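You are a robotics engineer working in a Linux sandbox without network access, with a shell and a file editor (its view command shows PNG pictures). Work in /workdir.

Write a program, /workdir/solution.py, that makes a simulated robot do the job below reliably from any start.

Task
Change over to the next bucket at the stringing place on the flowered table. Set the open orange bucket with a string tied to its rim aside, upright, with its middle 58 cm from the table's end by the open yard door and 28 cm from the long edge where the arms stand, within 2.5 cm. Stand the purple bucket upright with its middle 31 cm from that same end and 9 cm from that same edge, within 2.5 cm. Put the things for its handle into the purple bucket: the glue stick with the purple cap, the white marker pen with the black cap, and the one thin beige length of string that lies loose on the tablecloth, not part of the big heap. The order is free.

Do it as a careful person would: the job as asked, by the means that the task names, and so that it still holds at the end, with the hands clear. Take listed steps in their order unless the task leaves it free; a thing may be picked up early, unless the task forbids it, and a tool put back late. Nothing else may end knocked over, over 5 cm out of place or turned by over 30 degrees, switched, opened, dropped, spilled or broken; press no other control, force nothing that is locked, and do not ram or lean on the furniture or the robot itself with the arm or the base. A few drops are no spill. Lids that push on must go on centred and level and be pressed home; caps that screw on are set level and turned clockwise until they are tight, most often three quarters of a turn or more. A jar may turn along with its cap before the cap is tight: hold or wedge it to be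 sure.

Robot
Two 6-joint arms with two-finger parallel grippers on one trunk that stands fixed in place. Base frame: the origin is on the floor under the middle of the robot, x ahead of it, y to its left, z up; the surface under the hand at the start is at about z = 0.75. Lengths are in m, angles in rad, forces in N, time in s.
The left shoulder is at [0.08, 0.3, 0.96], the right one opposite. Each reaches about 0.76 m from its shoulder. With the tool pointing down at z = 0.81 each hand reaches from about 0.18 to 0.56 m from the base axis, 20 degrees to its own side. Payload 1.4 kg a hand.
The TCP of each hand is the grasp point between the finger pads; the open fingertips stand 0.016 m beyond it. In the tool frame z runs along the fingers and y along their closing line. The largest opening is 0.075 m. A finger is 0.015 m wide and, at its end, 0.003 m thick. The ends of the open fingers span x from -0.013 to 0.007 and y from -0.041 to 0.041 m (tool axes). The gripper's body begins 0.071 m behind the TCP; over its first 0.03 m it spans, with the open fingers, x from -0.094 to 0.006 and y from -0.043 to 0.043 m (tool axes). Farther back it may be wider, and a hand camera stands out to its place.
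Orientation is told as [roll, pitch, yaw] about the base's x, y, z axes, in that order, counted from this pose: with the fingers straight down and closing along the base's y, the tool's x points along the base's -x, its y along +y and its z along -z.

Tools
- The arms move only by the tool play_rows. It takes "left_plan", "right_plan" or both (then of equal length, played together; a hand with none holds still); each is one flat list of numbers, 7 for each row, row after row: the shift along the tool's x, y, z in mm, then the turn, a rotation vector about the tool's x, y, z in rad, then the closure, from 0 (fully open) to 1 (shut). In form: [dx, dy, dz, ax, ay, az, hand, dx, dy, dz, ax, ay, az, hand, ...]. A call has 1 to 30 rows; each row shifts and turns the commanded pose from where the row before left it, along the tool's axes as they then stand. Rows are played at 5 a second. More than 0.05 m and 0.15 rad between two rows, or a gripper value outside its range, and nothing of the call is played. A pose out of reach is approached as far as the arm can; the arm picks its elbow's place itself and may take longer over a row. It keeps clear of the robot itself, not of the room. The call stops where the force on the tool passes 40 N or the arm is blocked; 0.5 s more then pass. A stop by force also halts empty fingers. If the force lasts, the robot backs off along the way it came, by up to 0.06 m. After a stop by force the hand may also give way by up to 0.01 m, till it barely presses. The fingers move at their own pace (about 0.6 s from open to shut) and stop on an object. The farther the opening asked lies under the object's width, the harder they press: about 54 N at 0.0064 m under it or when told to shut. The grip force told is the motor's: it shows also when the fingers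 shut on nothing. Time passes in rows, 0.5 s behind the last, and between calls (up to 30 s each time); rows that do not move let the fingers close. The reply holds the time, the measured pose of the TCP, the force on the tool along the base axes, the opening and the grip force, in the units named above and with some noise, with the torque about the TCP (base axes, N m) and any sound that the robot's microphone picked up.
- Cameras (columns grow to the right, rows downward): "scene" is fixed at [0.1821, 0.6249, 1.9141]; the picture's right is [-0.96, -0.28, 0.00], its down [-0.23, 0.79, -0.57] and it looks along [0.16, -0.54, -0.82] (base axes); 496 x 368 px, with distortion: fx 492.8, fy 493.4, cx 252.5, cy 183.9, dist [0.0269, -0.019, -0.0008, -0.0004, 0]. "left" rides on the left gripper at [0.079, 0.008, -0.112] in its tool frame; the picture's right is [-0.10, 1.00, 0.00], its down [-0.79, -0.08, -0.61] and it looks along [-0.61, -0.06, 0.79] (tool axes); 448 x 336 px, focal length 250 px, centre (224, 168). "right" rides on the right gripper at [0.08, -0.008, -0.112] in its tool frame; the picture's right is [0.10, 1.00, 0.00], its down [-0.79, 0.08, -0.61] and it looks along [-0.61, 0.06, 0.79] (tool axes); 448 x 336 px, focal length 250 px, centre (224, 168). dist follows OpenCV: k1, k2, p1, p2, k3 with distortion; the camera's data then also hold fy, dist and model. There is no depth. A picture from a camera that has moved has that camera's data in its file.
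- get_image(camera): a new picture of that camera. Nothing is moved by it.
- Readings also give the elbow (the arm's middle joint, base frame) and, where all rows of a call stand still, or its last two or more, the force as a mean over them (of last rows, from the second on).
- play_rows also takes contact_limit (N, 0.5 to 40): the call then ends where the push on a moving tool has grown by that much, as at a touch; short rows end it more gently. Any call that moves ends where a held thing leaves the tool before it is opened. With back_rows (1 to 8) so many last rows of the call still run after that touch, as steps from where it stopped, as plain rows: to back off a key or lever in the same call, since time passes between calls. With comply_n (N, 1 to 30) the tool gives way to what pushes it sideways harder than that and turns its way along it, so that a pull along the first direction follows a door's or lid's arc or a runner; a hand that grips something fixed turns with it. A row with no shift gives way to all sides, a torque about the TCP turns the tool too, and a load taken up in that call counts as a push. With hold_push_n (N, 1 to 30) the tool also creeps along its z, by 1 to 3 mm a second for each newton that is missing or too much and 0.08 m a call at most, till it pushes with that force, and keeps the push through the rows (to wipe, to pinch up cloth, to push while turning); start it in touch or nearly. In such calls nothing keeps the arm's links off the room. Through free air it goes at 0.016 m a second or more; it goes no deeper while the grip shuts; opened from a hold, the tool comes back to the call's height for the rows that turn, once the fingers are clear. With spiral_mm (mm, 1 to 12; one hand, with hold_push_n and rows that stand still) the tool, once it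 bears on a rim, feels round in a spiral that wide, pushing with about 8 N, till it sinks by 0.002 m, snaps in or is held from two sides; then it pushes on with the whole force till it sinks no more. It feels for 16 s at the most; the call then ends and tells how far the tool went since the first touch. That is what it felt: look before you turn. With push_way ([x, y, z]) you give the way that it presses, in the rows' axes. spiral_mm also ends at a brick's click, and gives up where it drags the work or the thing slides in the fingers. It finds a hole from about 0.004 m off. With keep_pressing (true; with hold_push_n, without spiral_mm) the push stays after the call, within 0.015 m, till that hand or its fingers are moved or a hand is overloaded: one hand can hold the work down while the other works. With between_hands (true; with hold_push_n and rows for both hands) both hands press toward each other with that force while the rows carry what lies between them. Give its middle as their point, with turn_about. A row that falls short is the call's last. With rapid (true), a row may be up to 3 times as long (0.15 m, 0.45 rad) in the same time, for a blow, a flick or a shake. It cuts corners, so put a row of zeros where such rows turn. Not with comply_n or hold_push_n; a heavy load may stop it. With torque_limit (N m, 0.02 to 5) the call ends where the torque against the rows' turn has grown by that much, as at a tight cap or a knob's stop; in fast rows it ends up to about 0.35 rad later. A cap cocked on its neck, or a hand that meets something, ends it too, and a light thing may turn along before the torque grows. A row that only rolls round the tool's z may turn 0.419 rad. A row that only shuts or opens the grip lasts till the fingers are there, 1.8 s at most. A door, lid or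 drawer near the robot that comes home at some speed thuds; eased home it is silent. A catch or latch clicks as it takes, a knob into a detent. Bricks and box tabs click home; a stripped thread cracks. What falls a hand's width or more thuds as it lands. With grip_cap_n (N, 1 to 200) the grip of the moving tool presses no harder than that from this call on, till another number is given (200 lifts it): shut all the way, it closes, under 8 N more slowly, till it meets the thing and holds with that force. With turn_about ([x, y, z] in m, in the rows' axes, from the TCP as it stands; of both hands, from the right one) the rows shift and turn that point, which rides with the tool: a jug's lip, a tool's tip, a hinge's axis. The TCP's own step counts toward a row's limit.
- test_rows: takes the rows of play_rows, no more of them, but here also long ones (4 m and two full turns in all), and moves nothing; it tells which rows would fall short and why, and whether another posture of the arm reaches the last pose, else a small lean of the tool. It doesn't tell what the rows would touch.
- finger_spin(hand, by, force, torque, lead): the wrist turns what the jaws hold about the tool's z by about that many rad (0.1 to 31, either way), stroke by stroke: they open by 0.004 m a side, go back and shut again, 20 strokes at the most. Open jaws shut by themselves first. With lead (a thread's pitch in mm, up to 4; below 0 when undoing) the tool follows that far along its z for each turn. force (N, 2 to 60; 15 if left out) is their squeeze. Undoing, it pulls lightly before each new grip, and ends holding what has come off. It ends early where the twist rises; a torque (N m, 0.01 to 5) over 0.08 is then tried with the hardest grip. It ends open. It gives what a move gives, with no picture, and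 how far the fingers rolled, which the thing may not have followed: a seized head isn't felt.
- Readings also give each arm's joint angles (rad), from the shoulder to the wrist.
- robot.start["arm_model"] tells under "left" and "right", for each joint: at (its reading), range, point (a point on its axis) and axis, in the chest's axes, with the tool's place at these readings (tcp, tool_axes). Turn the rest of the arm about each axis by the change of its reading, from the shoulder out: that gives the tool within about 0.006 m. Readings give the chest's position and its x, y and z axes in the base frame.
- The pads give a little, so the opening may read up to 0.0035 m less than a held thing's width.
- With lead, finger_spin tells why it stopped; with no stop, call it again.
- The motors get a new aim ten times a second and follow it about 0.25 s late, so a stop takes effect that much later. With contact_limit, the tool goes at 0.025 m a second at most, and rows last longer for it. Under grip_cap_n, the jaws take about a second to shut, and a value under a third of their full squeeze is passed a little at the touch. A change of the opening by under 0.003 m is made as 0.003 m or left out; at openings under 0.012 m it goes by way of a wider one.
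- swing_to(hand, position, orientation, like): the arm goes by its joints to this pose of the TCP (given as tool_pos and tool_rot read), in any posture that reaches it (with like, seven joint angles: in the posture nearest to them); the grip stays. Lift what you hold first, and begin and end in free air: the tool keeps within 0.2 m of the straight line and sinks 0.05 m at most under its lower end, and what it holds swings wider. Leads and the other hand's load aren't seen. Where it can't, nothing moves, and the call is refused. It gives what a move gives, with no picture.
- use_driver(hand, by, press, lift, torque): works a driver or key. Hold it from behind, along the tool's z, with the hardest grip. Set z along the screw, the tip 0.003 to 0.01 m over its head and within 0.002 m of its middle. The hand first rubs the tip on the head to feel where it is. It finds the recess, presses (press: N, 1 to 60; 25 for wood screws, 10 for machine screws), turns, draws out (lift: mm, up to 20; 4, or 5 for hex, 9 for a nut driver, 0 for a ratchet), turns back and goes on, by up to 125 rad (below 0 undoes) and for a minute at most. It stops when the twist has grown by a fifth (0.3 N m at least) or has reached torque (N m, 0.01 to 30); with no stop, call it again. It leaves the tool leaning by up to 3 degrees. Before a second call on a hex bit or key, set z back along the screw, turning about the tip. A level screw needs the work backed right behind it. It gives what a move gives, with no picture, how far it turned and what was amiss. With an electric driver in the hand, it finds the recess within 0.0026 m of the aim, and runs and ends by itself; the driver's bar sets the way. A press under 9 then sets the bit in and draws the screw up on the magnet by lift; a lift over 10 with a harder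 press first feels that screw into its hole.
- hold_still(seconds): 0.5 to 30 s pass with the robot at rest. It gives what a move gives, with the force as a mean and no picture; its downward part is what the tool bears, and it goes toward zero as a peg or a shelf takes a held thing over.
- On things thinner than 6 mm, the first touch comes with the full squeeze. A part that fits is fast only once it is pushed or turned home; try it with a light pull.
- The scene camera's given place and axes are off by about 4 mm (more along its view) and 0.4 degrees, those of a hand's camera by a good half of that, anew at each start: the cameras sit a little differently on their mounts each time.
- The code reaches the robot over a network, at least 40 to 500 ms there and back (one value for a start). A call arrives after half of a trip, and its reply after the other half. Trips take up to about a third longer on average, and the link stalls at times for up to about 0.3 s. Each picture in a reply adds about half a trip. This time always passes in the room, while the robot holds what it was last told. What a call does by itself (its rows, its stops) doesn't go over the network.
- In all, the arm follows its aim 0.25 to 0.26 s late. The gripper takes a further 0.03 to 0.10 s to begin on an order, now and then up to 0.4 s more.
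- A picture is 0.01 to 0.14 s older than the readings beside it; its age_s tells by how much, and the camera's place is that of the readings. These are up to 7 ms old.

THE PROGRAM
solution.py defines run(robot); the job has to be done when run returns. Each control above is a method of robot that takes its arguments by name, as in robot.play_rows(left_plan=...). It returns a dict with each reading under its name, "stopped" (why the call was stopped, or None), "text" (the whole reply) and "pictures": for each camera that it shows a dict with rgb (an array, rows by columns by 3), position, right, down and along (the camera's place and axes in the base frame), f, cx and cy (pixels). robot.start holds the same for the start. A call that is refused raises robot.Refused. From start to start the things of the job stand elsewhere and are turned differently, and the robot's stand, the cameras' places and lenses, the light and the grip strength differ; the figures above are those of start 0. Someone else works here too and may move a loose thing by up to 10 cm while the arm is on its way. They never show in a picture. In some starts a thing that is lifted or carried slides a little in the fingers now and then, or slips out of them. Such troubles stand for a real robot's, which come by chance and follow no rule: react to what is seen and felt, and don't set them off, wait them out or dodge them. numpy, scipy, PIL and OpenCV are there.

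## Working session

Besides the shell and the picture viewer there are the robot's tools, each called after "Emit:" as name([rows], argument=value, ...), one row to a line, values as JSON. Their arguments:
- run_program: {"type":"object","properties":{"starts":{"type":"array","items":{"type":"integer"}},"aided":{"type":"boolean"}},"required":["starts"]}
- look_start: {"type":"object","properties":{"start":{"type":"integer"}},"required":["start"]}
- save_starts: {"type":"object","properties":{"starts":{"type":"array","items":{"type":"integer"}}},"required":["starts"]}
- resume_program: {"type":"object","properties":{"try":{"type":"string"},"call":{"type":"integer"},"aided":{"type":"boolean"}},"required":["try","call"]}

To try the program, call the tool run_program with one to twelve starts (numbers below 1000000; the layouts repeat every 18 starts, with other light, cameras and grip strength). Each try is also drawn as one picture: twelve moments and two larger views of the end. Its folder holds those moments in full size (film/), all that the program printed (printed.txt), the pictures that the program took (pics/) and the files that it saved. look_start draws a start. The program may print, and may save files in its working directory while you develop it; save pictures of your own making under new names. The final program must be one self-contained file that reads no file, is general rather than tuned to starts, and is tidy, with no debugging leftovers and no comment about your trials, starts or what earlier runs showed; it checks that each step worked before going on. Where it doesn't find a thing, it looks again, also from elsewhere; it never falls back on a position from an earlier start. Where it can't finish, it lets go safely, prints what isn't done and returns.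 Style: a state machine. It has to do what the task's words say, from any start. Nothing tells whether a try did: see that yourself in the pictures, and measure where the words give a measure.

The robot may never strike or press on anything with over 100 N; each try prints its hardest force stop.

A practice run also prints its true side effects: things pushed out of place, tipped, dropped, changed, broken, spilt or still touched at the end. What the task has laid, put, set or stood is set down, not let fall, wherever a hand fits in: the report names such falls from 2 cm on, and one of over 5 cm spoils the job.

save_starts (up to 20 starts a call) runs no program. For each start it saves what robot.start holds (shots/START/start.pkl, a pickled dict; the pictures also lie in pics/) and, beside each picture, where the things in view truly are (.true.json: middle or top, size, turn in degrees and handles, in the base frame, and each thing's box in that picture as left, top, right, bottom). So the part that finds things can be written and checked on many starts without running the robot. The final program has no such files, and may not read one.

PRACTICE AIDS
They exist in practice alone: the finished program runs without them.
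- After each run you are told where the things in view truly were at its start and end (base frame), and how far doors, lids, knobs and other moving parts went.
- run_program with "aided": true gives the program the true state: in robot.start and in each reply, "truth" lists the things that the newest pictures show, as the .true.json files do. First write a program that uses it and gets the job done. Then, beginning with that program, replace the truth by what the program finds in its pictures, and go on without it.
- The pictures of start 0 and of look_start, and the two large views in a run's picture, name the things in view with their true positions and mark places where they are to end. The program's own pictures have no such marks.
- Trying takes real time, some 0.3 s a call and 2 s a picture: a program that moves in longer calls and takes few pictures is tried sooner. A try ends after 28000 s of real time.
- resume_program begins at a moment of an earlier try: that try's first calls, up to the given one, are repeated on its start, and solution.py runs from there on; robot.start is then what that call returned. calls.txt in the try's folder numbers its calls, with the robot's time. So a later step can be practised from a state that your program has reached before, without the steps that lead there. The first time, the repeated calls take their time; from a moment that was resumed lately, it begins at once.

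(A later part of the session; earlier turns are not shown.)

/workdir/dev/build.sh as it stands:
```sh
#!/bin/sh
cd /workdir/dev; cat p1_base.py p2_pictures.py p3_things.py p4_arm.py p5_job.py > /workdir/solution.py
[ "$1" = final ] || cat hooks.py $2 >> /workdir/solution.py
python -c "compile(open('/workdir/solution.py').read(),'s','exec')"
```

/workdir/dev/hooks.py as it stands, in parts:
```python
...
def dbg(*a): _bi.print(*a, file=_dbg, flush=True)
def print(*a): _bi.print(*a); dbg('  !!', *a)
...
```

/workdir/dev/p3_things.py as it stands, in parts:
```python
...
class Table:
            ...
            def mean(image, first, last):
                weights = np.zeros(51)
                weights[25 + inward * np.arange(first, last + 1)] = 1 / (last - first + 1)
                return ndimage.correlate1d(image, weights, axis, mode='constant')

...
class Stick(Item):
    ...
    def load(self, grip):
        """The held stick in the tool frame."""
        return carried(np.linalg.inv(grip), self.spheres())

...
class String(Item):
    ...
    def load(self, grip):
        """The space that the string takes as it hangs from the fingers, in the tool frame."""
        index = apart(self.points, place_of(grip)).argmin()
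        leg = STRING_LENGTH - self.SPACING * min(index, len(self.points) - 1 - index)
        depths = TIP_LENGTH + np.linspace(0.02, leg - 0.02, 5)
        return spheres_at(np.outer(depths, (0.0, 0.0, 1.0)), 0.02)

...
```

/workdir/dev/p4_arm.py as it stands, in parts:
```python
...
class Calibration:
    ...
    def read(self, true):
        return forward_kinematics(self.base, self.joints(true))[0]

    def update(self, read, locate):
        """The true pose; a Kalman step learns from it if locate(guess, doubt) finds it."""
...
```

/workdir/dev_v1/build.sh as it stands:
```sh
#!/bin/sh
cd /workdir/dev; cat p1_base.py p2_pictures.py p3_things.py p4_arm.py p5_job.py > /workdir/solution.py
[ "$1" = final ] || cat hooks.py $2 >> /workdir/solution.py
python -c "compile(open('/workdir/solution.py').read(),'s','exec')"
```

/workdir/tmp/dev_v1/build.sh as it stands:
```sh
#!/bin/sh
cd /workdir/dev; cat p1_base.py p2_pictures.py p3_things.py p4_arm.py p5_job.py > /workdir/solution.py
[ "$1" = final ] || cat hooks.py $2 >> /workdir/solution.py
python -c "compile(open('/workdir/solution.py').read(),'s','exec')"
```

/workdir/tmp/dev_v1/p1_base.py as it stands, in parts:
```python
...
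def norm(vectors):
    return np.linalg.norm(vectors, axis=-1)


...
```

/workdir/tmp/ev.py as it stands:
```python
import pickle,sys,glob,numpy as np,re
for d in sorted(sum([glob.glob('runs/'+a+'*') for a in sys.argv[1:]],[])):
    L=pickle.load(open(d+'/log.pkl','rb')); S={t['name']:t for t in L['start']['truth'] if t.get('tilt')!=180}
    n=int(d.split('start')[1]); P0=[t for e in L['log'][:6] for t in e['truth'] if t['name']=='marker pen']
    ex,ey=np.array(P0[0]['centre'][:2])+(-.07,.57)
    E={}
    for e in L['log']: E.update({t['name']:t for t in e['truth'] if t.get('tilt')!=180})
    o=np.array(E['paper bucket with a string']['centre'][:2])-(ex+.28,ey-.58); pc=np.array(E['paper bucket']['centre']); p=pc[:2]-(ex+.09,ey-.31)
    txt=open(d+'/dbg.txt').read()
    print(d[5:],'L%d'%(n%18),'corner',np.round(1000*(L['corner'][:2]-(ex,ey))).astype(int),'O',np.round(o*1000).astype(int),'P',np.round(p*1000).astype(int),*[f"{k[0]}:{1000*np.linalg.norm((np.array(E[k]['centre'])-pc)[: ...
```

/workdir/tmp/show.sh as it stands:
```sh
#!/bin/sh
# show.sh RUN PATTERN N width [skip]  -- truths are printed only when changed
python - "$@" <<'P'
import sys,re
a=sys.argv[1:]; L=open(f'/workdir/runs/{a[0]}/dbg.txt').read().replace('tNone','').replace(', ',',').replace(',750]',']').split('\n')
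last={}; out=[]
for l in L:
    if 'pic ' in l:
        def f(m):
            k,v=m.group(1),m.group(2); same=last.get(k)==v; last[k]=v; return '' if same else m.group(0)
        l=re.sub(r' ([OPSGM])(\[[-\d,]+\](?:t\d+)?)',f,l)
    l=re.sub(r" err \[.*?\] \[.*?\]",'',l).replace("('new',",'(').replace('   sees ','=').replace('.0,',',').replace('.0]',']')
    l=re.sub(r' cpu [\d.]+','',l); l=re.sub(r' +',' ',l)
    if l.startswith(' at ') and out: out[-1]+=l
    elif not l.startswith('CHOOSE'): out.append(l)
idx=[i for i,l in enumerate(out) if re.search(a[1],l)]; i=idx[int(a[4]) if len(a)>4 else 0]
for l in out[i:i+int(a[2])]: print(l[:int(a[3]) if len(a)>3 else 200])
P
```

Emit:
run_program(starts=[547,552,213,103,564,601], aided=true)

```text
start 547: the program ran to its end; ended at 402 s after 221 calls; force stops 0; side effects: none; picture: runs/034_start547/film.png
truly, at the start (base frame, m): paper bucket with a string middle [0.365, -0.09, 0.826], turned -66.0 degrees; work table top [0.55, -0.29, 0.75], turned -90.0 degrees; paper bucket middle [0.54, -0.05, 0.825], turned -90.0 degrees; glue stick middle [0.307, -0.308, 0.798], turned -134.0 degrees; marker pen middle [0.32, -0.23, 0.759], turned 0.0 degrees; stray string middle [0.337, 0.221, 0.751]; bundle string middle [0.409, -0.366, 0.779]; bundle string middle [0.411, -0.368, 0.779]; bundle string middle [0.414, -0.366, 0.777]; bundle string middle [0.401, -0.373, 0.78]; bundle string middle [0.41, -0.367, 0.777]; bundle string middle [0.409, -0.371, 0.779]; bundle string middle [0.405, -0.374, 0.781]; bundle string middle [0.404, -0.372, 0.779]; bundle string middle [0.398, -0.376, 0.78]; bundle string middle [0.405, -0.371, 0.777]
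truly, at the end (base frame, m): paper bucket with a string middle [0.527, -0.235, 0.826], turned -98.0 degrees; paper bucket middle [0.346, 0.034, 0.825], turned -68.0 degrees; glue stick middle [0.335, -0.003, 0.807], turned 20.0 degrees; marker pen middle [0.347, 0.032, 0.78], turned 31.0 degrees; stray string middle [0.359, 0.058, 0.759]; string offcut middle [0.312, -0.503, 0.782]; long loose string middle [0.402, -0.514, 0.803]; string offcut middle [0.326, -0.413, 0.766]; string heap middle [0.404, -0.512, 0.773]; bundle string middle [0.395, -0.385, 0.78]; bundle string middle [0.391, -0.382, 0.778]; bundle string middle [0.397, -0.385, 0.779]; bundle string middle [0.397, -0.383, 0.78]; bundle string middle [0.393, -0.377, 0.779]; bundle string middle [0.398, -0.376, 0.78]; bundle string middle [0.401, -0.377, 0.779]
The job is done.

start 552: the program ran to its end; ended at 444 s after 231 calls; force stops 0; side effects: none; picture: runs/034_start552/film.png
truly, at the start (base frame, m): paper bucket with a string middle [0.365, -0.09, 0.826], turned -66.0 degrees; work table top [0.55, -0.29, 0.75], turned -90.0 degrees; paper bucket middle [0.54, -0.05, 0.825], turned -90.0 degrees; glue stick middle [0.292, -0.302, 0.798], turned 155.0 degrees; marker pen middle [0.32, -0.23, 0.759], turned 0.0 degrees; stray string middle [0.337, 0.221, 0.751]; bundle string middle [0.409, -0.366, 0.779]; bundle string middle [0.411, -0.368, 0.779]; bundle string middle [0.414, -0.366, 0.777]; bundle string middle [0.401, -0.373, 0.78]; bundle string middle [0.41, -0.367, 0.777]; bundle string middle [0.409, -0.371, 0.779]; bundle string middle [0.405, -0.374, 0.781]; bundle string middle [0.404, -0.372, 0.779]; bundle string middle [0.398, -0.376, 0.78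]; bundle string middle [0.405, -0.371, 0.777]
truly, at the end (base frame, m): paper bucket with a string middle [0.531, -0.231, 0.826], turned -90.0 degrees; paper bucket middle [0.345, 0.035, 0.825], turned -70.0 degrees; glue stick middle [0.357, 0.003, 0.807], turned 176.0 degrees; marker pen middle [0.348, 0.034, 0.78], turned 66.0 degrees; stray string middle [0.309, 0.035, 0.759]; string offcut middle [0.312, -0.503, 0.782]; long loose string middle [0.402, -0.514, 0.803]; string offcut middle [0.326, -0.413, 0.766]; string heap middle [0.404, -0.512, 0.773]; bundle string middle [0.395, -0.385, 0.78]; bundle string middle [0.391, -0.382, 0.778]; bundle string middle [0.397, -0.385, 0.779]; bundle string middle [0.397, -0.383, 0.78]; bundle string middle [0.393, -0.377, 0.779]; bundle string middle [0.398, -0.376, 0.78]; bundle string middle [0.401, -0.377, 0.779]
The job is done.

start 213: the program ran to its end; ended at 407 s after 222 calls; force stops 0; side effects: none; picture: runs/034_start213/film.png
truly, at the start (base frame, m): paper bucket with a string middle [0.365, -0.04, 0.826], turned -66.0 degrees; work table top [0.55, -0.24, 0.75], turned -90.0 degrees; paper bucket middle [0.54, 0.0, 0.825], turned -90.0 degrees; glue stick middle [0.282, -0.258, 0.798], turned 45.0 degrees; marker pen middle [0.32, -0.18, 0.759], turned 0.0 degrees; stray string middle [0.337, 0.271, 0.751]; bundle string middle [0.405, -0.324, 0.781]; bundle string middle [0.401, -0.323, 0.78]; bundle string middle [0.398, -0.326, 0.78]; bundle string middle [0.409, -0.316, 0.779]; bundle string middle [0.411, -0.318, 0.779]; bundle string middle [0.409, -0.321, 0.779]; bundle string middle [0.401, -0.327, 0.779]; bundle string middle [0.404, -0.322, 0.779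]; bundle string middle [0.393, -0.327, 0.779]; bundle string middle [0.397, -0.333, 0.78]
truly, at the end (base frame, m): paper bucket with a string middle [0.526, -0.194, 0.826], turned -96.0 degrees; work table top [0.55, -0.24, 0.75], turned -90.0 degrees; paper bucket middle [0.345, 0.077, 0.825], turned -72.0 degrees; glue stick middle [0.337, 0.037, 0.807], turned -157.0 degrees; marker pen middle [0.346, 0.075, 0.78], turned -3.0 degrees; stray string middle [0.31, 0.085, 0.76]; string offcut middle [0.312, -0.453, 0.782]; long loose string middle [0.402, -0.464, 0.803]; string heap middle [0.404, -0.462, 0.773]; string offcut middle [0.326, -0.363, 0.766]; bundle string middle [0.395, -0.335, 0.78]; bundle string middle [0.391, -0.332, 0.778]; bundle string middle [0.397, -0.335, 0.779]; bundle string middle [0.397, -0.333, 0.78]; bundle string middle [0.393, -0.327, 0.779]; bundle string middle [0.398, -0.326, 0.78]
The job is done.

start 103: the program ran to its end; ended at 407 s after 223 calls; force stops 0; side effects: none; picture: runs/034_start103/film.png
truly, at the start (base frame, m): paper bucket with a string middle [0.365, 0.01, 0.826], turned -66.0 degrees; work table top [0.55, -0.19, 0.75], turned -90.0 degrees; paper bucket middle [0.54, 0.05, 0.825], turned -90.0 degrees; glue stick middle [0.262, -0.205, 0.798], turned 159.0 degrees; marker pen middle [0.32, -0.13, 0.759], turned 0.0 degrees; stray string middle [0.337, 0.321, 0.751]; bundle string middle [0.395, -0.285, 0.78]; bundle string middle [0.397, -0.283, 0.78]; bundle string middle [0.397, -0.285, 0.779]; bundle string middle [0.398, -0.276, 0.78]; bundle string middle [0.405, -0.274, 0.781]; bundle string middle [0.401, -0.277, 0.779]; bundle string middle [0.393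, -0.277, 0.779]; bundle string middle [0.401, -0.273, 0.78]; bundle string middle [0.391, -0.282, 0.778]; string offcut middle [0.451, -0.31, 0.791]
truly, at the end (base frame, m): paper bucket with a string middle [0.532, -0.145, 0.826], turned -93.0 degrees; work table top [0.55, -0.19, 0.75], turned -90.0 degrees; paper bucket middle [0.338, 0.126, 0.825], turned -69.0 degrees; glue stick middle [0.31, 0.095, 0.807], turned -98.0 degrees; marker pen middle [0.338, 0.125, 0.779], turned -1.0 degrees; stray string middle [0.366, 0.116, 0.759]; string offcut middle [0.312, -0.403, 0.782]; long loose string middle [0.402, -0.414, 0.803]; string heap middle [0.404, -0.412, 0.773]; string offcut middle [0.326, -0.313, 0.766]; tumbler middle [0.34, -0.73, 0.796], turned -90.0 degrees; bundle string middle [0.394, -0.285, 0.78]; bundle string middle [0.391, -0.282, 0.778]; bundle string middle [0.397, -0.285, 0.779]; bundle string middle [0.397, -0.283, 0.78]; bundle string middle [0.393, -0.278, 0.779]
The job is done.

start 564: the program ran to its end; ended at 575 s after 259 calls; force stops 0; side effects: none; picture: runs/034_start564/film.png
truly, at the start (base frame, m): paper bucket with a string middle [0.387, -0.05, 0.826], turned 102.0 degrees; work table top [0.6, -0.24, 0.75], turned -90.0 degrees; paper bucket middle [0.59, 0.0, 0.825], turned -90.0 degrees; glue stick middle [0.362, -0.227, 0.798], turned 110.0 degrees; marker pen middle [0.37, -0.18, 0.759], turned 0.0 degrees; stray string middle [0.387, 0.271, 0.751]; bundle string middle [0.443, -0.327, 0.779]; bundle string middle [0.448, -0.326, 0.78]; bundle string middle [0.441, -0.332, 0.778]; bundle string middle [0.451, -0.323, 0.78]; bundle string middle [0.445, -0.335, 0.78];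 bundle string middle [0.447, -0.333, 0.78]; bundle string middle [0.451, -0.327, 0.779]; bundle string middle [0.455, -0.324, 0.781]; bundle string middle [0.447, -0.335, 0.779]; bundle string middle [0.449, -0.326, 0.777]
truly, at the end (base frame, m): paper bucket with a string middle [0.573, -0.171, 0.826], turned 87.0 degrees; paper bucket middle [0.384, 0.082, 0.825], turned -71.0 degrees; glue stick middle [0.402, 0.074, 0.794], turned 105.0 degrees; marker pen middle [0.386, 0.08, 0.781], turned 48.0 degrees; stray string middle [0.414, 0.093, 0.759]; string offcut middle [0.362, -0.453, 0.782]; long loose string middle [0.452, -0.464, 0.803]; string offcut middle [0.376, -0.363, 0.766]; string heap middle [0.454, -0.462, 0.773]; bundle string middle [0.445, -0.335, 0.78]; bundle string middle [0.441, -0.332, 0.778]; bundle string middle [0.447, -0.335, 0.779]; bundle string middle [0.447, -0.333, 0.78]; bundle string middle [0.443, -0.327, 0.779]; bundle string middle [0.448, -0.326, 0.78]; bundle string middle [0.451, -0.327, 0.779]
The job is done.

start 601: the program ran to its end; ended at 460 s after 261 calls; force stops 0; side effects: none; picture: runs/034_start601/film.png
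truly, at the start (base frame, m): paper bucket with a string middle [0.365, -0.09, 0.826], turned -66.0 degrees; work table top [0.55, -0.29, 0.75], turned -90.0 degrees; paper bucket middle [0.54, -0.05, 0.825], turned -90.0 degrees; glue stick middle [0.307, -0.308, 0.798], turned -134.0 degrees; marker pen middle [0.32, -0.23, 0.759], turned 0.0 degrees; stray string middle [0.337, 0.221, 0.751]; bundle string middle [0.409, -0.366, 0.779]; bundle string middle [0.411, -0.368, 0.779]; bundle string middle [0.414, -0.366, 0.777]; bundle string middle [0.41, -0.367, 0.777]; bundle string middle [0.401, -0.373, 0.78]; bundle string middle [0.409, -0.371, 0.779]; bundle string middle [0.405, -0.374, 0.781]; bundle string middle [0.404, -0.372, 0.779]; string offcut middle [0.411, -0.307, 0.757]; bundle string middle [0.405, -0.371, 0.777]
truly, at the end (base frame, m): paper bucket with a string middle [0.527, -0.236, 0.826], turned -101.0 degrees; work table top [0.55, -0.29, 0.75], turned -90.0 degrees; paper bucket middle [0.335, 0.041, 0.825], turned -63.0 degrees; glue stick middle [0.3, 0.034, 0.807], turned -53.0 degrees; marker pen middle [0.336, 0.041, 0.781], turned -25.0 degrees; stray string middle [0.298, 0.054, 0.76]; string offcut middle [0.312, -0.503, 0.782]; long loose string middle [0.402, -0.514, 0.803]; string offcut middle [0.326, -0.413, 0.766]; string heap middle [0.404, -0.512, 0.773]; bundle string middle [0.395, -0.385, 0.78]; bundle string middle [0.391, -0.382, 0.778]; bundle string middle [0.397, -0.385, 0.779]; bundle string middle [0.397, -0.383, 0.78]; bundle string middle [0.393, -0.377, 0.779]; bundle string middle [0.398, -0.376, 0.78]
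The job is done.
```

```bash
cd /workdir; R=$(ls runs | tail -1 | cut -c1-3); python tmp/ev.py $R; for d in runs/${R}_*; do echo $d $(grep -m1 "^CHOOSE" $d/dbg.txt) $(sed -n '1,/^CHOOSE/p' $d/dbg.txt | grep -o "sees [op]*" | tr '\n' ' ' | sed 's/sees /|/g'); done
```

```text
034_start103 L13 corner [-6  2] O [ 2 -5] P [-2 -4] s:30/759 m:1/779 g:42/807 moves 3 rel ['0.7', '0.77']
034_start213 L15 corner [ 0 -4] O [-4 -4] P [ 5 -3] s:36/760 m:2/780 g:41/807 moves 3 rel ['1.37', '1.46']
034_start547 L7 corner [-3 -5] O [-3  5] P [6 4] s:27/759 m:2/780 g:39/807 moves 3 rel ['0.68', '0.6']
034_start552 L12 corner [10 20] O [1 9] P [5 5] s:36/759 m:3/780 g:34/807 moves 3 rel ['0.68', '0.65']
034_start564 L6 corner [-15  -4] O [-7 19] P [-6  2] s:32/759 m:3/781 g:20/794 moves 3 rel ['0.45', '4.05']
034_start601 L7 corner [-5  0] O [-3  4] P [-5 11] s:39/760 m:1/781 g:36/807 moves 4 rel ['0.7', '1.5']
runs/034_start103 CHOOSE t 65.2 | | | | |p | |po
runs/034_start213 CHOOSE t 66.3 | | | | |p | |po
runs/034_start547 CHOOSE t 64.6 | | |p | | |po
runs/034_start552 CHOOSE t 102.5 | | | | | | |p | | | | | |po
runs/034_start564 CHOOSE t 105.4 | | |p | |p | |p | | | |p | |o
runs/034_start601 CHOOSE t 111.3 | | |p | | | |p | | | |p | |p |po
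```

```bash
cd /workdir; sh tmp/show.sh 034_start564 SURVEY 17 150; echo ...; sh tmp/show.sh 034_start564 "SET_BUCKET_DOWN orange" 7 170 -1;  sh tmp/show.sh 034_start564 INSPECT 6 170; cat tmp/ev.py; for d in runs/023_* runs/03[234]_*; do echo -n "$(basename $d | sed s/start//):$(grep -m1 -o 'corner \[[^]]*\] [-0-9.]*' $d/dbg.txt | awk '{print $NF}') "; done
```

```text
SURVEY t 0.0
 pic 0 scene O[387,-50,826]t0 P[590,0,825]t0 G[362,-227,798]t0 M[370,-180,759]t0 S[387,271,751]
=| pic 1 right at [364,-352,1004] [62.3,-0.1,-2.6] ([-14,-21,9],3.3)
=| pic 2 right at [388,-132,996] [-69.9,-0.3,3.9] ([0,1,-1],0.1)
=p| pic 3 left at [351,202,1001] [87.4,-0.6,-0.2] ([-16,-10,6],2.7)
=| pic 4 left at [429,218,996] [25,3.6,-2.3] ([1,-1,-1],0.3)
=p| pic 5 left at [402,201,993] [-74.2,-0.3,-0.2] ([1,0,0],0.1)
=| pic 6 right at [419,-101,996] [29.6,12.2,-0.2] ([-1,2,-2],0.2)
=p| pic 7 left at [438,304,998] [59.9,2.5,-3.6] ([-1,1,0],0.1)
=| pic 8 left at [339,150,992] [59.6,-0.3,0.3] ([-1,0,-1],0.2)
=| pic 9 left at [399,420,995] [90,1.6,-4] NOREG
=| pic 10 scene
=p| pic 11 left at [364,151,980] [89.4,-14.8,-0.8] ([0,0,0],0.0)
=| pic 12 left at [368,-13,981] [74.6,-15,-0.6] ([0,0,0],0.1)
=o| corner [285,386] 0.0 stacks [[549,183],[748,287]] heap 50
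 O[375,-63] P[583,-12] S[360,247] M- G[350,-240,798]
REACH_BUCKET orange bucket t 105.4
...
SET_BUCKET_DOWN orange bucket t 148.7
 feel -1 at [485,-201,886] 15/-0.5 12/1.6 7/2.0 4/1.7 -1/1.1 -1/2.4
 pic 15 right O[573,-171,826]t0 at [483,-201,939] [-78,-0.4,10] ([1,2,0],0.2)
=| pic 16 right at [493,-189,979] [-15.5,24.7,0.4] ([0,0,0],0.2)
=op| O[563,-185] P[580,-12] S[360,247] M- G[350,-240,798]
REACH_BUCKET purple bucket t 169.0
 pic 17 scene
INSPECT glue stick t 568.1
 pic 45 scene
=op| O[567,-184] P[373,70] S- M- G-
FINISH glue stick t 574.2
 !! The job is done.
cu (14,1.6)
import pickle,sys,glob,numpy as np,re
for d in sorted(sum([glob.glob('runs/'+a+'*') for a in sys.argv[1:]],[])):
    L=pickle.load(open(d+'/log.pkl','rb')); S={t['name']:t for t in L['start']['truth'] if t.get('tilt')!=180}
    n=int(d.split('start')[1]); P0=[t for e in L['log'][:6] for t in e['truth'] if t['name']=='marker pen']
    ex,ey=np.array(P0[0]['centre'][:2])+(-.07,.57)
    E={}
    for e in L['log']: E.update({t['name']:t for t in e['truth'] if t.get('tilt')!=180})
    o=np.array(E['paper bucket with a string']['centre'][:2])-(ex+.28,ey-.58); pc=np.array(E['paper bucket']['centre']); p=pc[:2]-(ex+.09,ey-.31)
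    txt=open(d+'/dbg.txt').read()
    print(d[5:],'L%d'%(n%18),'corner',np.round(1000*(L['corner'][:2]-(ex,ey))).astype(int),'O',np.round(o*1000).astype(int),'P',np.round(p*1000).astype(int),*[f"{k[0]}:{1000*np.linalg.norm((np.array(E[k]['centre'])-pc)[:2]):.0f}/{E[k]['centre'][2]*1000:.0f}" for k in('stray string','marker pen','glue stick')],'moves',txt.count('\nGRIP_BUCKET'),'rel',re.findall(r'plan ([\d.]+) \w+ .*\n   gap 0\.0[12]\d*\nSTOW',txt))
023_26:0.0 023_56:-0.2 023_59:-0.6 023_73:-0.2 023_74:0.2 023_75:-0.6 023_76:0.0 023_77:-0.4 023_78:-0.2 023_79:0.0 032_405:-0.2 032_512:-0.2 032_527:-0.2 032_535:-0.4 032_536:-0.2 032_551:-0.2 032_552:0.2 032_559:0.0 032_572:0.2 032_576:0.8 032_582:-1.0 032_611:-0.6 033_519:-0.6 033_520:-0.2 033_528:-0.2 033_540:-0.2 033_547:0.0 033_569:-0.2 033_579:0.8 033_610:0.0 034_103:0.0 034_213:-0.4 034_547:0.0 034_552:0.2 034_564:0.0 034_601:-0.4 
```

```bash
cd /workdir; cat > tmp/ev2.py <<'E'
import pickle,sys,glob,numpy as np,re
R=[]
for d in sorted(sum([glob.glob('runs/'+a+'_*') for a in sys.argv[1:]],[])):
    try: L=pickle.load(open(d+'/log.pkl','rb'))
    except FileNotFoundError: continue
    if not L['log'][0]['truth'] or L['corner'] is None: continue
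    txt=open(d+'/dbg.txt').read()
    if 'The job is done' not in txt: continue
    P0=[t for t in L['start']['truth'] if t['name']=='paper bucket']
    ex,ey=np.array(P0[0]['centre'][:2])+(-.29,.39)
    E={}
    for e in L['log']: E.update({t['name']:t for t in e['truth'] if t.get('tilt')!=180})
    o=np.array(E['paper bucket with a string']['centre'][:2])-(ex+.28,ey-.58); p=np.array(E['paper bucket']['centre'][:2])-(ex+.09,ey-.31)
    m=re.findall(r' O\[(-?\d+),(-?\d+),750\] P\[(-?\d+),(-?\d+),750\]',txt)[-1]; m=np.array(m,float)/1000
    c,s=np.cos(L['yaw']),np.sin(L['yaw']); g=lambda a,b:L['corner'][:2]+a*np.array([c,s])-b*np.array([-s,c])
    eo,ep=m[:2]-g(.28,.58),m[2:]-g(.09,.31)
    cam=L['start']['pictures']['scene']; v=np.array([.45,0,.75])-cam['position']
    R.append((d[5:],np.r_[o,p,o-eo,p-ep,eo,ep]*1000,-v[2]/np.linalg.norm(v)))
A=np.array([r[1] for r in R]); print(len(A)); np.set_printoptions(linewidth=200,suppress=True)
print('cols: true O, true P, frame O, frame P, est O, est P'); print('mean',A.mean(0).round(1)); print('std ',A.std(0).round(1)); print('max ',np.abs(A).max(0).round(0))
for r in sorted(R,key=lambda r:-max(np.hypot(*r[1][4:6]),np.hypot(*r[1][6:8])))[:10]: print(r[0],r[1].round(0),round(r[2],2))
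S=np.array([r[2] for r in R])
for lo,hi in((0,.62),(.62,.75),(.75,1)): k=(S>lo)&(S<=hi); print(lo,hi,k.sum(),np.sqrt((A[k,4:8]**2).mean(0)).round(1))
E
python tmp/ev2.py 015 016 017 018 019 021 022 023 032 033 034
```

```text
70
cols: true O, true P, frame O, frame P, est O, est P
mean [-1.7  1.2 -0.4  1.  -2.8  0.4 -3.8  1.7  1.1  0.8  3.5 -0.7]
std  [3.2 4.3 3.9 4.3 3.  3.9 1.8 3.  2.7 2.8 3.5 3.7]
max  [11. 19. 10. 11. 10. 13.  8. 12.  6. 10. 11.  8.]
022_start63 [-5. 11.  1.  9. -8. 13. -6. 12.  3. -2.  7. -3.] 0.75
034_start564 [-7. 19. -6.  2. -9.  9. -4.  8.  2. 10. -2. -6.] 0.83
032_start582 [-10.   7.  -3.  10. -10.   6.  -5.   7.   0.   1.   2.   3.] 0.63
032_start552 [-1. 12.  4.  8.  5. 10.  1.  8. -6.  2.  3. -0.] 0.61
034_start552 [ 1.  9.  5.  5.  4. 10.  1.  8. -3. -1.  4. -3.] 0.61
018_start34 [-3.  3.  1.  9. -9.  2. -7.  3.  6.  1.  8.  6.] 0.7
021_start51 [-1.  4. -0.  5. -4.  7. -6.  7.  3. -3.  6. -2.] 0.78
022_start60 [-8. 10.  4.  7. -7.  6. -3.  5. -1.  4.  7.  2.] 0.83
032_start572 [ 3.  4. -1.  4. -3.  8. -4.  7.  6. -4.  3. -3.] 0.86
021_start49 [-1.  4. -2.  1. -4.  5. -4.  7.  3. -1.  2. -6.] 0.73
0 0.62 2 [4.3 9.8 0.8 8.1]
0.62 0.75 14 [5.9 4.5 5.7 4.6]
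0.75 1 54 [3.5 3.3 3.9 2.7]
```

```bash
cd /workdir; sh dev/build.sh final; cp solution.py tmp/final_v2.py; md5sum solution.py; wc -l solution.py; diff tmp/final_v1.py solution.py | grep -c '^[<>]'; sed -n 1,45p solution.py; sed -n '/^def colours_of/,/def eye/p' solution.py; python -m pyflakes solution.py 2>&1 | head
```

```text
ae95c05cde81cafaa96d50f56470b86b  solution.py
2081 solution.py
73
"""Changes over to the next bucket at the stringing place.

The orange bucket is set aside, the purple one is stood at the stringing place, and the loose
string, the glue stick and the marker pen are put into it.

Everything is measured in the scene camera's frame. Each picture of a hand camera is matched
against the tablecloth's pattern, which tells how far that hand truly is from its readings.
Poses are 4 x 4 matrices, spheres are rows of x, y, z and radius, units are m, rad and N.
"""
from collections import Counter, namedtuple
from enum import Enum, auto

import cv2
import numpy as np
from scipy import ndimage, sparse
from scipy.optimize import least_squares
from scipy.sparse.csgraph import dijkstra
from scipy.spatial.distance import cdist
from scipy.spatial.transform import Rotation

# The job. A place is (from the long edge by the arms, from the end by the yard door).
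ORANGE_PLACE = (0.28, 0.58)
PURPLE_PLACE = (0.09, 0.31)
PLACE_TOLERANCE = 0.025

# Sizes of the things.
TABLE_Z = 0.75
BUCKET_FOOT, BUCKET_RIM, BUCKET_HEIGHT = 0.062, 0.0855, 0.15
RIM_Z = TABLE_Z + BUCKET_HEIGHT
FLOOR_Z = TABLE_Z + 0.006
STACK_HEIGHT = 0.19
STRING_LENGTH = 0.21

# The robot.
REACH = 0.74
FULL_GAP = 0.075
TIP_LENGTH = 0.016
PAD_OFFSET = 0.009
SHOULDER_OFFSET, UPPER_ARM, FOREARM, WRIST = 0.02, 0.264, 0.252, 0.074
ELBOW_OFFSET = 0.24
TCP_FROM_WRIST = np.array([0.044, 0.0, 0.166])
JOINT_LOW = np.array([-1.6, -0.7, 0.62, -1.48, -1.3, -1.98])
JOINT_HIGH = np.array([1.6, 1.9, 2.9, 1.48, 1.3, 1.98])
PLATFORM = np.array([[-0.2, -0.43, 0.81], [0.162, 0.43, 0.87]])

def colours_of(rgb):
    """Red, blue and light on logarithmic scales, so that a cast only shifts them."""
    logs = np.log(smooth(rgb, 0.6) + 4)
    red = logs[..., 0] - logs[..., 1]
    return red, logs[..., 2] - logs[..., 1] - 0.18 * red, logs[..., 0]


def warmth_of(rgb):
    """How much redder and less blue a camera shows the cloth; the sum of the two stays the same."""
    red, blue, light = colours_of(rgb)
    cloth = (np.abs(red + blue - 0.62) < 0.2) & (np.abs(blue) < 0.45) & (light > 3.5)
    return -np.median(blue[cloth]) if cloth.mean() > 0.02 else 0.0


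class Picture:
    """An undistorted picture with its camera's pose, and its colours freed from their cast.

    red is about 0.6 on the cloth's ground and near 0 on white, grey and black things. blue is 0 on
    the cloth, positive on purple, negative on beige and orange. light is 0 on the cloth's ground.
    """

    def __init__(self, data, warmth, cast, is_overview=False):
        self.is_overview = is_overview
        rgb = np.ascontiguousarray(data['rgb'], np.uint8)
        self.lens = np.array([[data['f'], 0.0, data['cx']],
                              [0.0, data.get('fy', data['f']), data['cy']], [0.0, 0.0, 1.0]])
        self.camera = make_pose(data['position'],
                                np.column_stack([data['right'], data['down'], data['along']]))
        self.valid = np.ones(rgb.shape[:2], bool)
        if data.get('dist') is not None:
            maps = cv2.initUndistortRectifyMap(self.lens, np.array(data['dist'], float), None,
                                               self.lens, rgb.shape[1::-1], cv2.CV_32FC1)
            rgb = cv2.remap(rgb, *maps, cv2.INTER_CUBIC, borderMode=cv2.BORDER_REPLICATE)
            self.valid = cv2.remap(np.float32(self.valid), *maps, cv2.INTER_LINEAR) > 0.99
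        red, blue, light = colours_of(rgb)
        red, blue = red - warmth, blue + warmth
        self.ground = (red > 0.32) & (red < 1.0) & (np.abs(blue) < 0.22) & (light > 3.5)
        self.cast = cast
        if self.ground.mean() > 0.03:
            self.cast = (np.percentile(red[self.ground], 65) - 0.6, np.median(blue[self.ground]),
                         np.median(light[self.ground]))
        self.red, self.blue, self.light = (
            np.float32(value - part) for value, part in zip((red, blue, light), self.cast))

    @property
    def eye(self):
python3.13: No module named pyflakes
```

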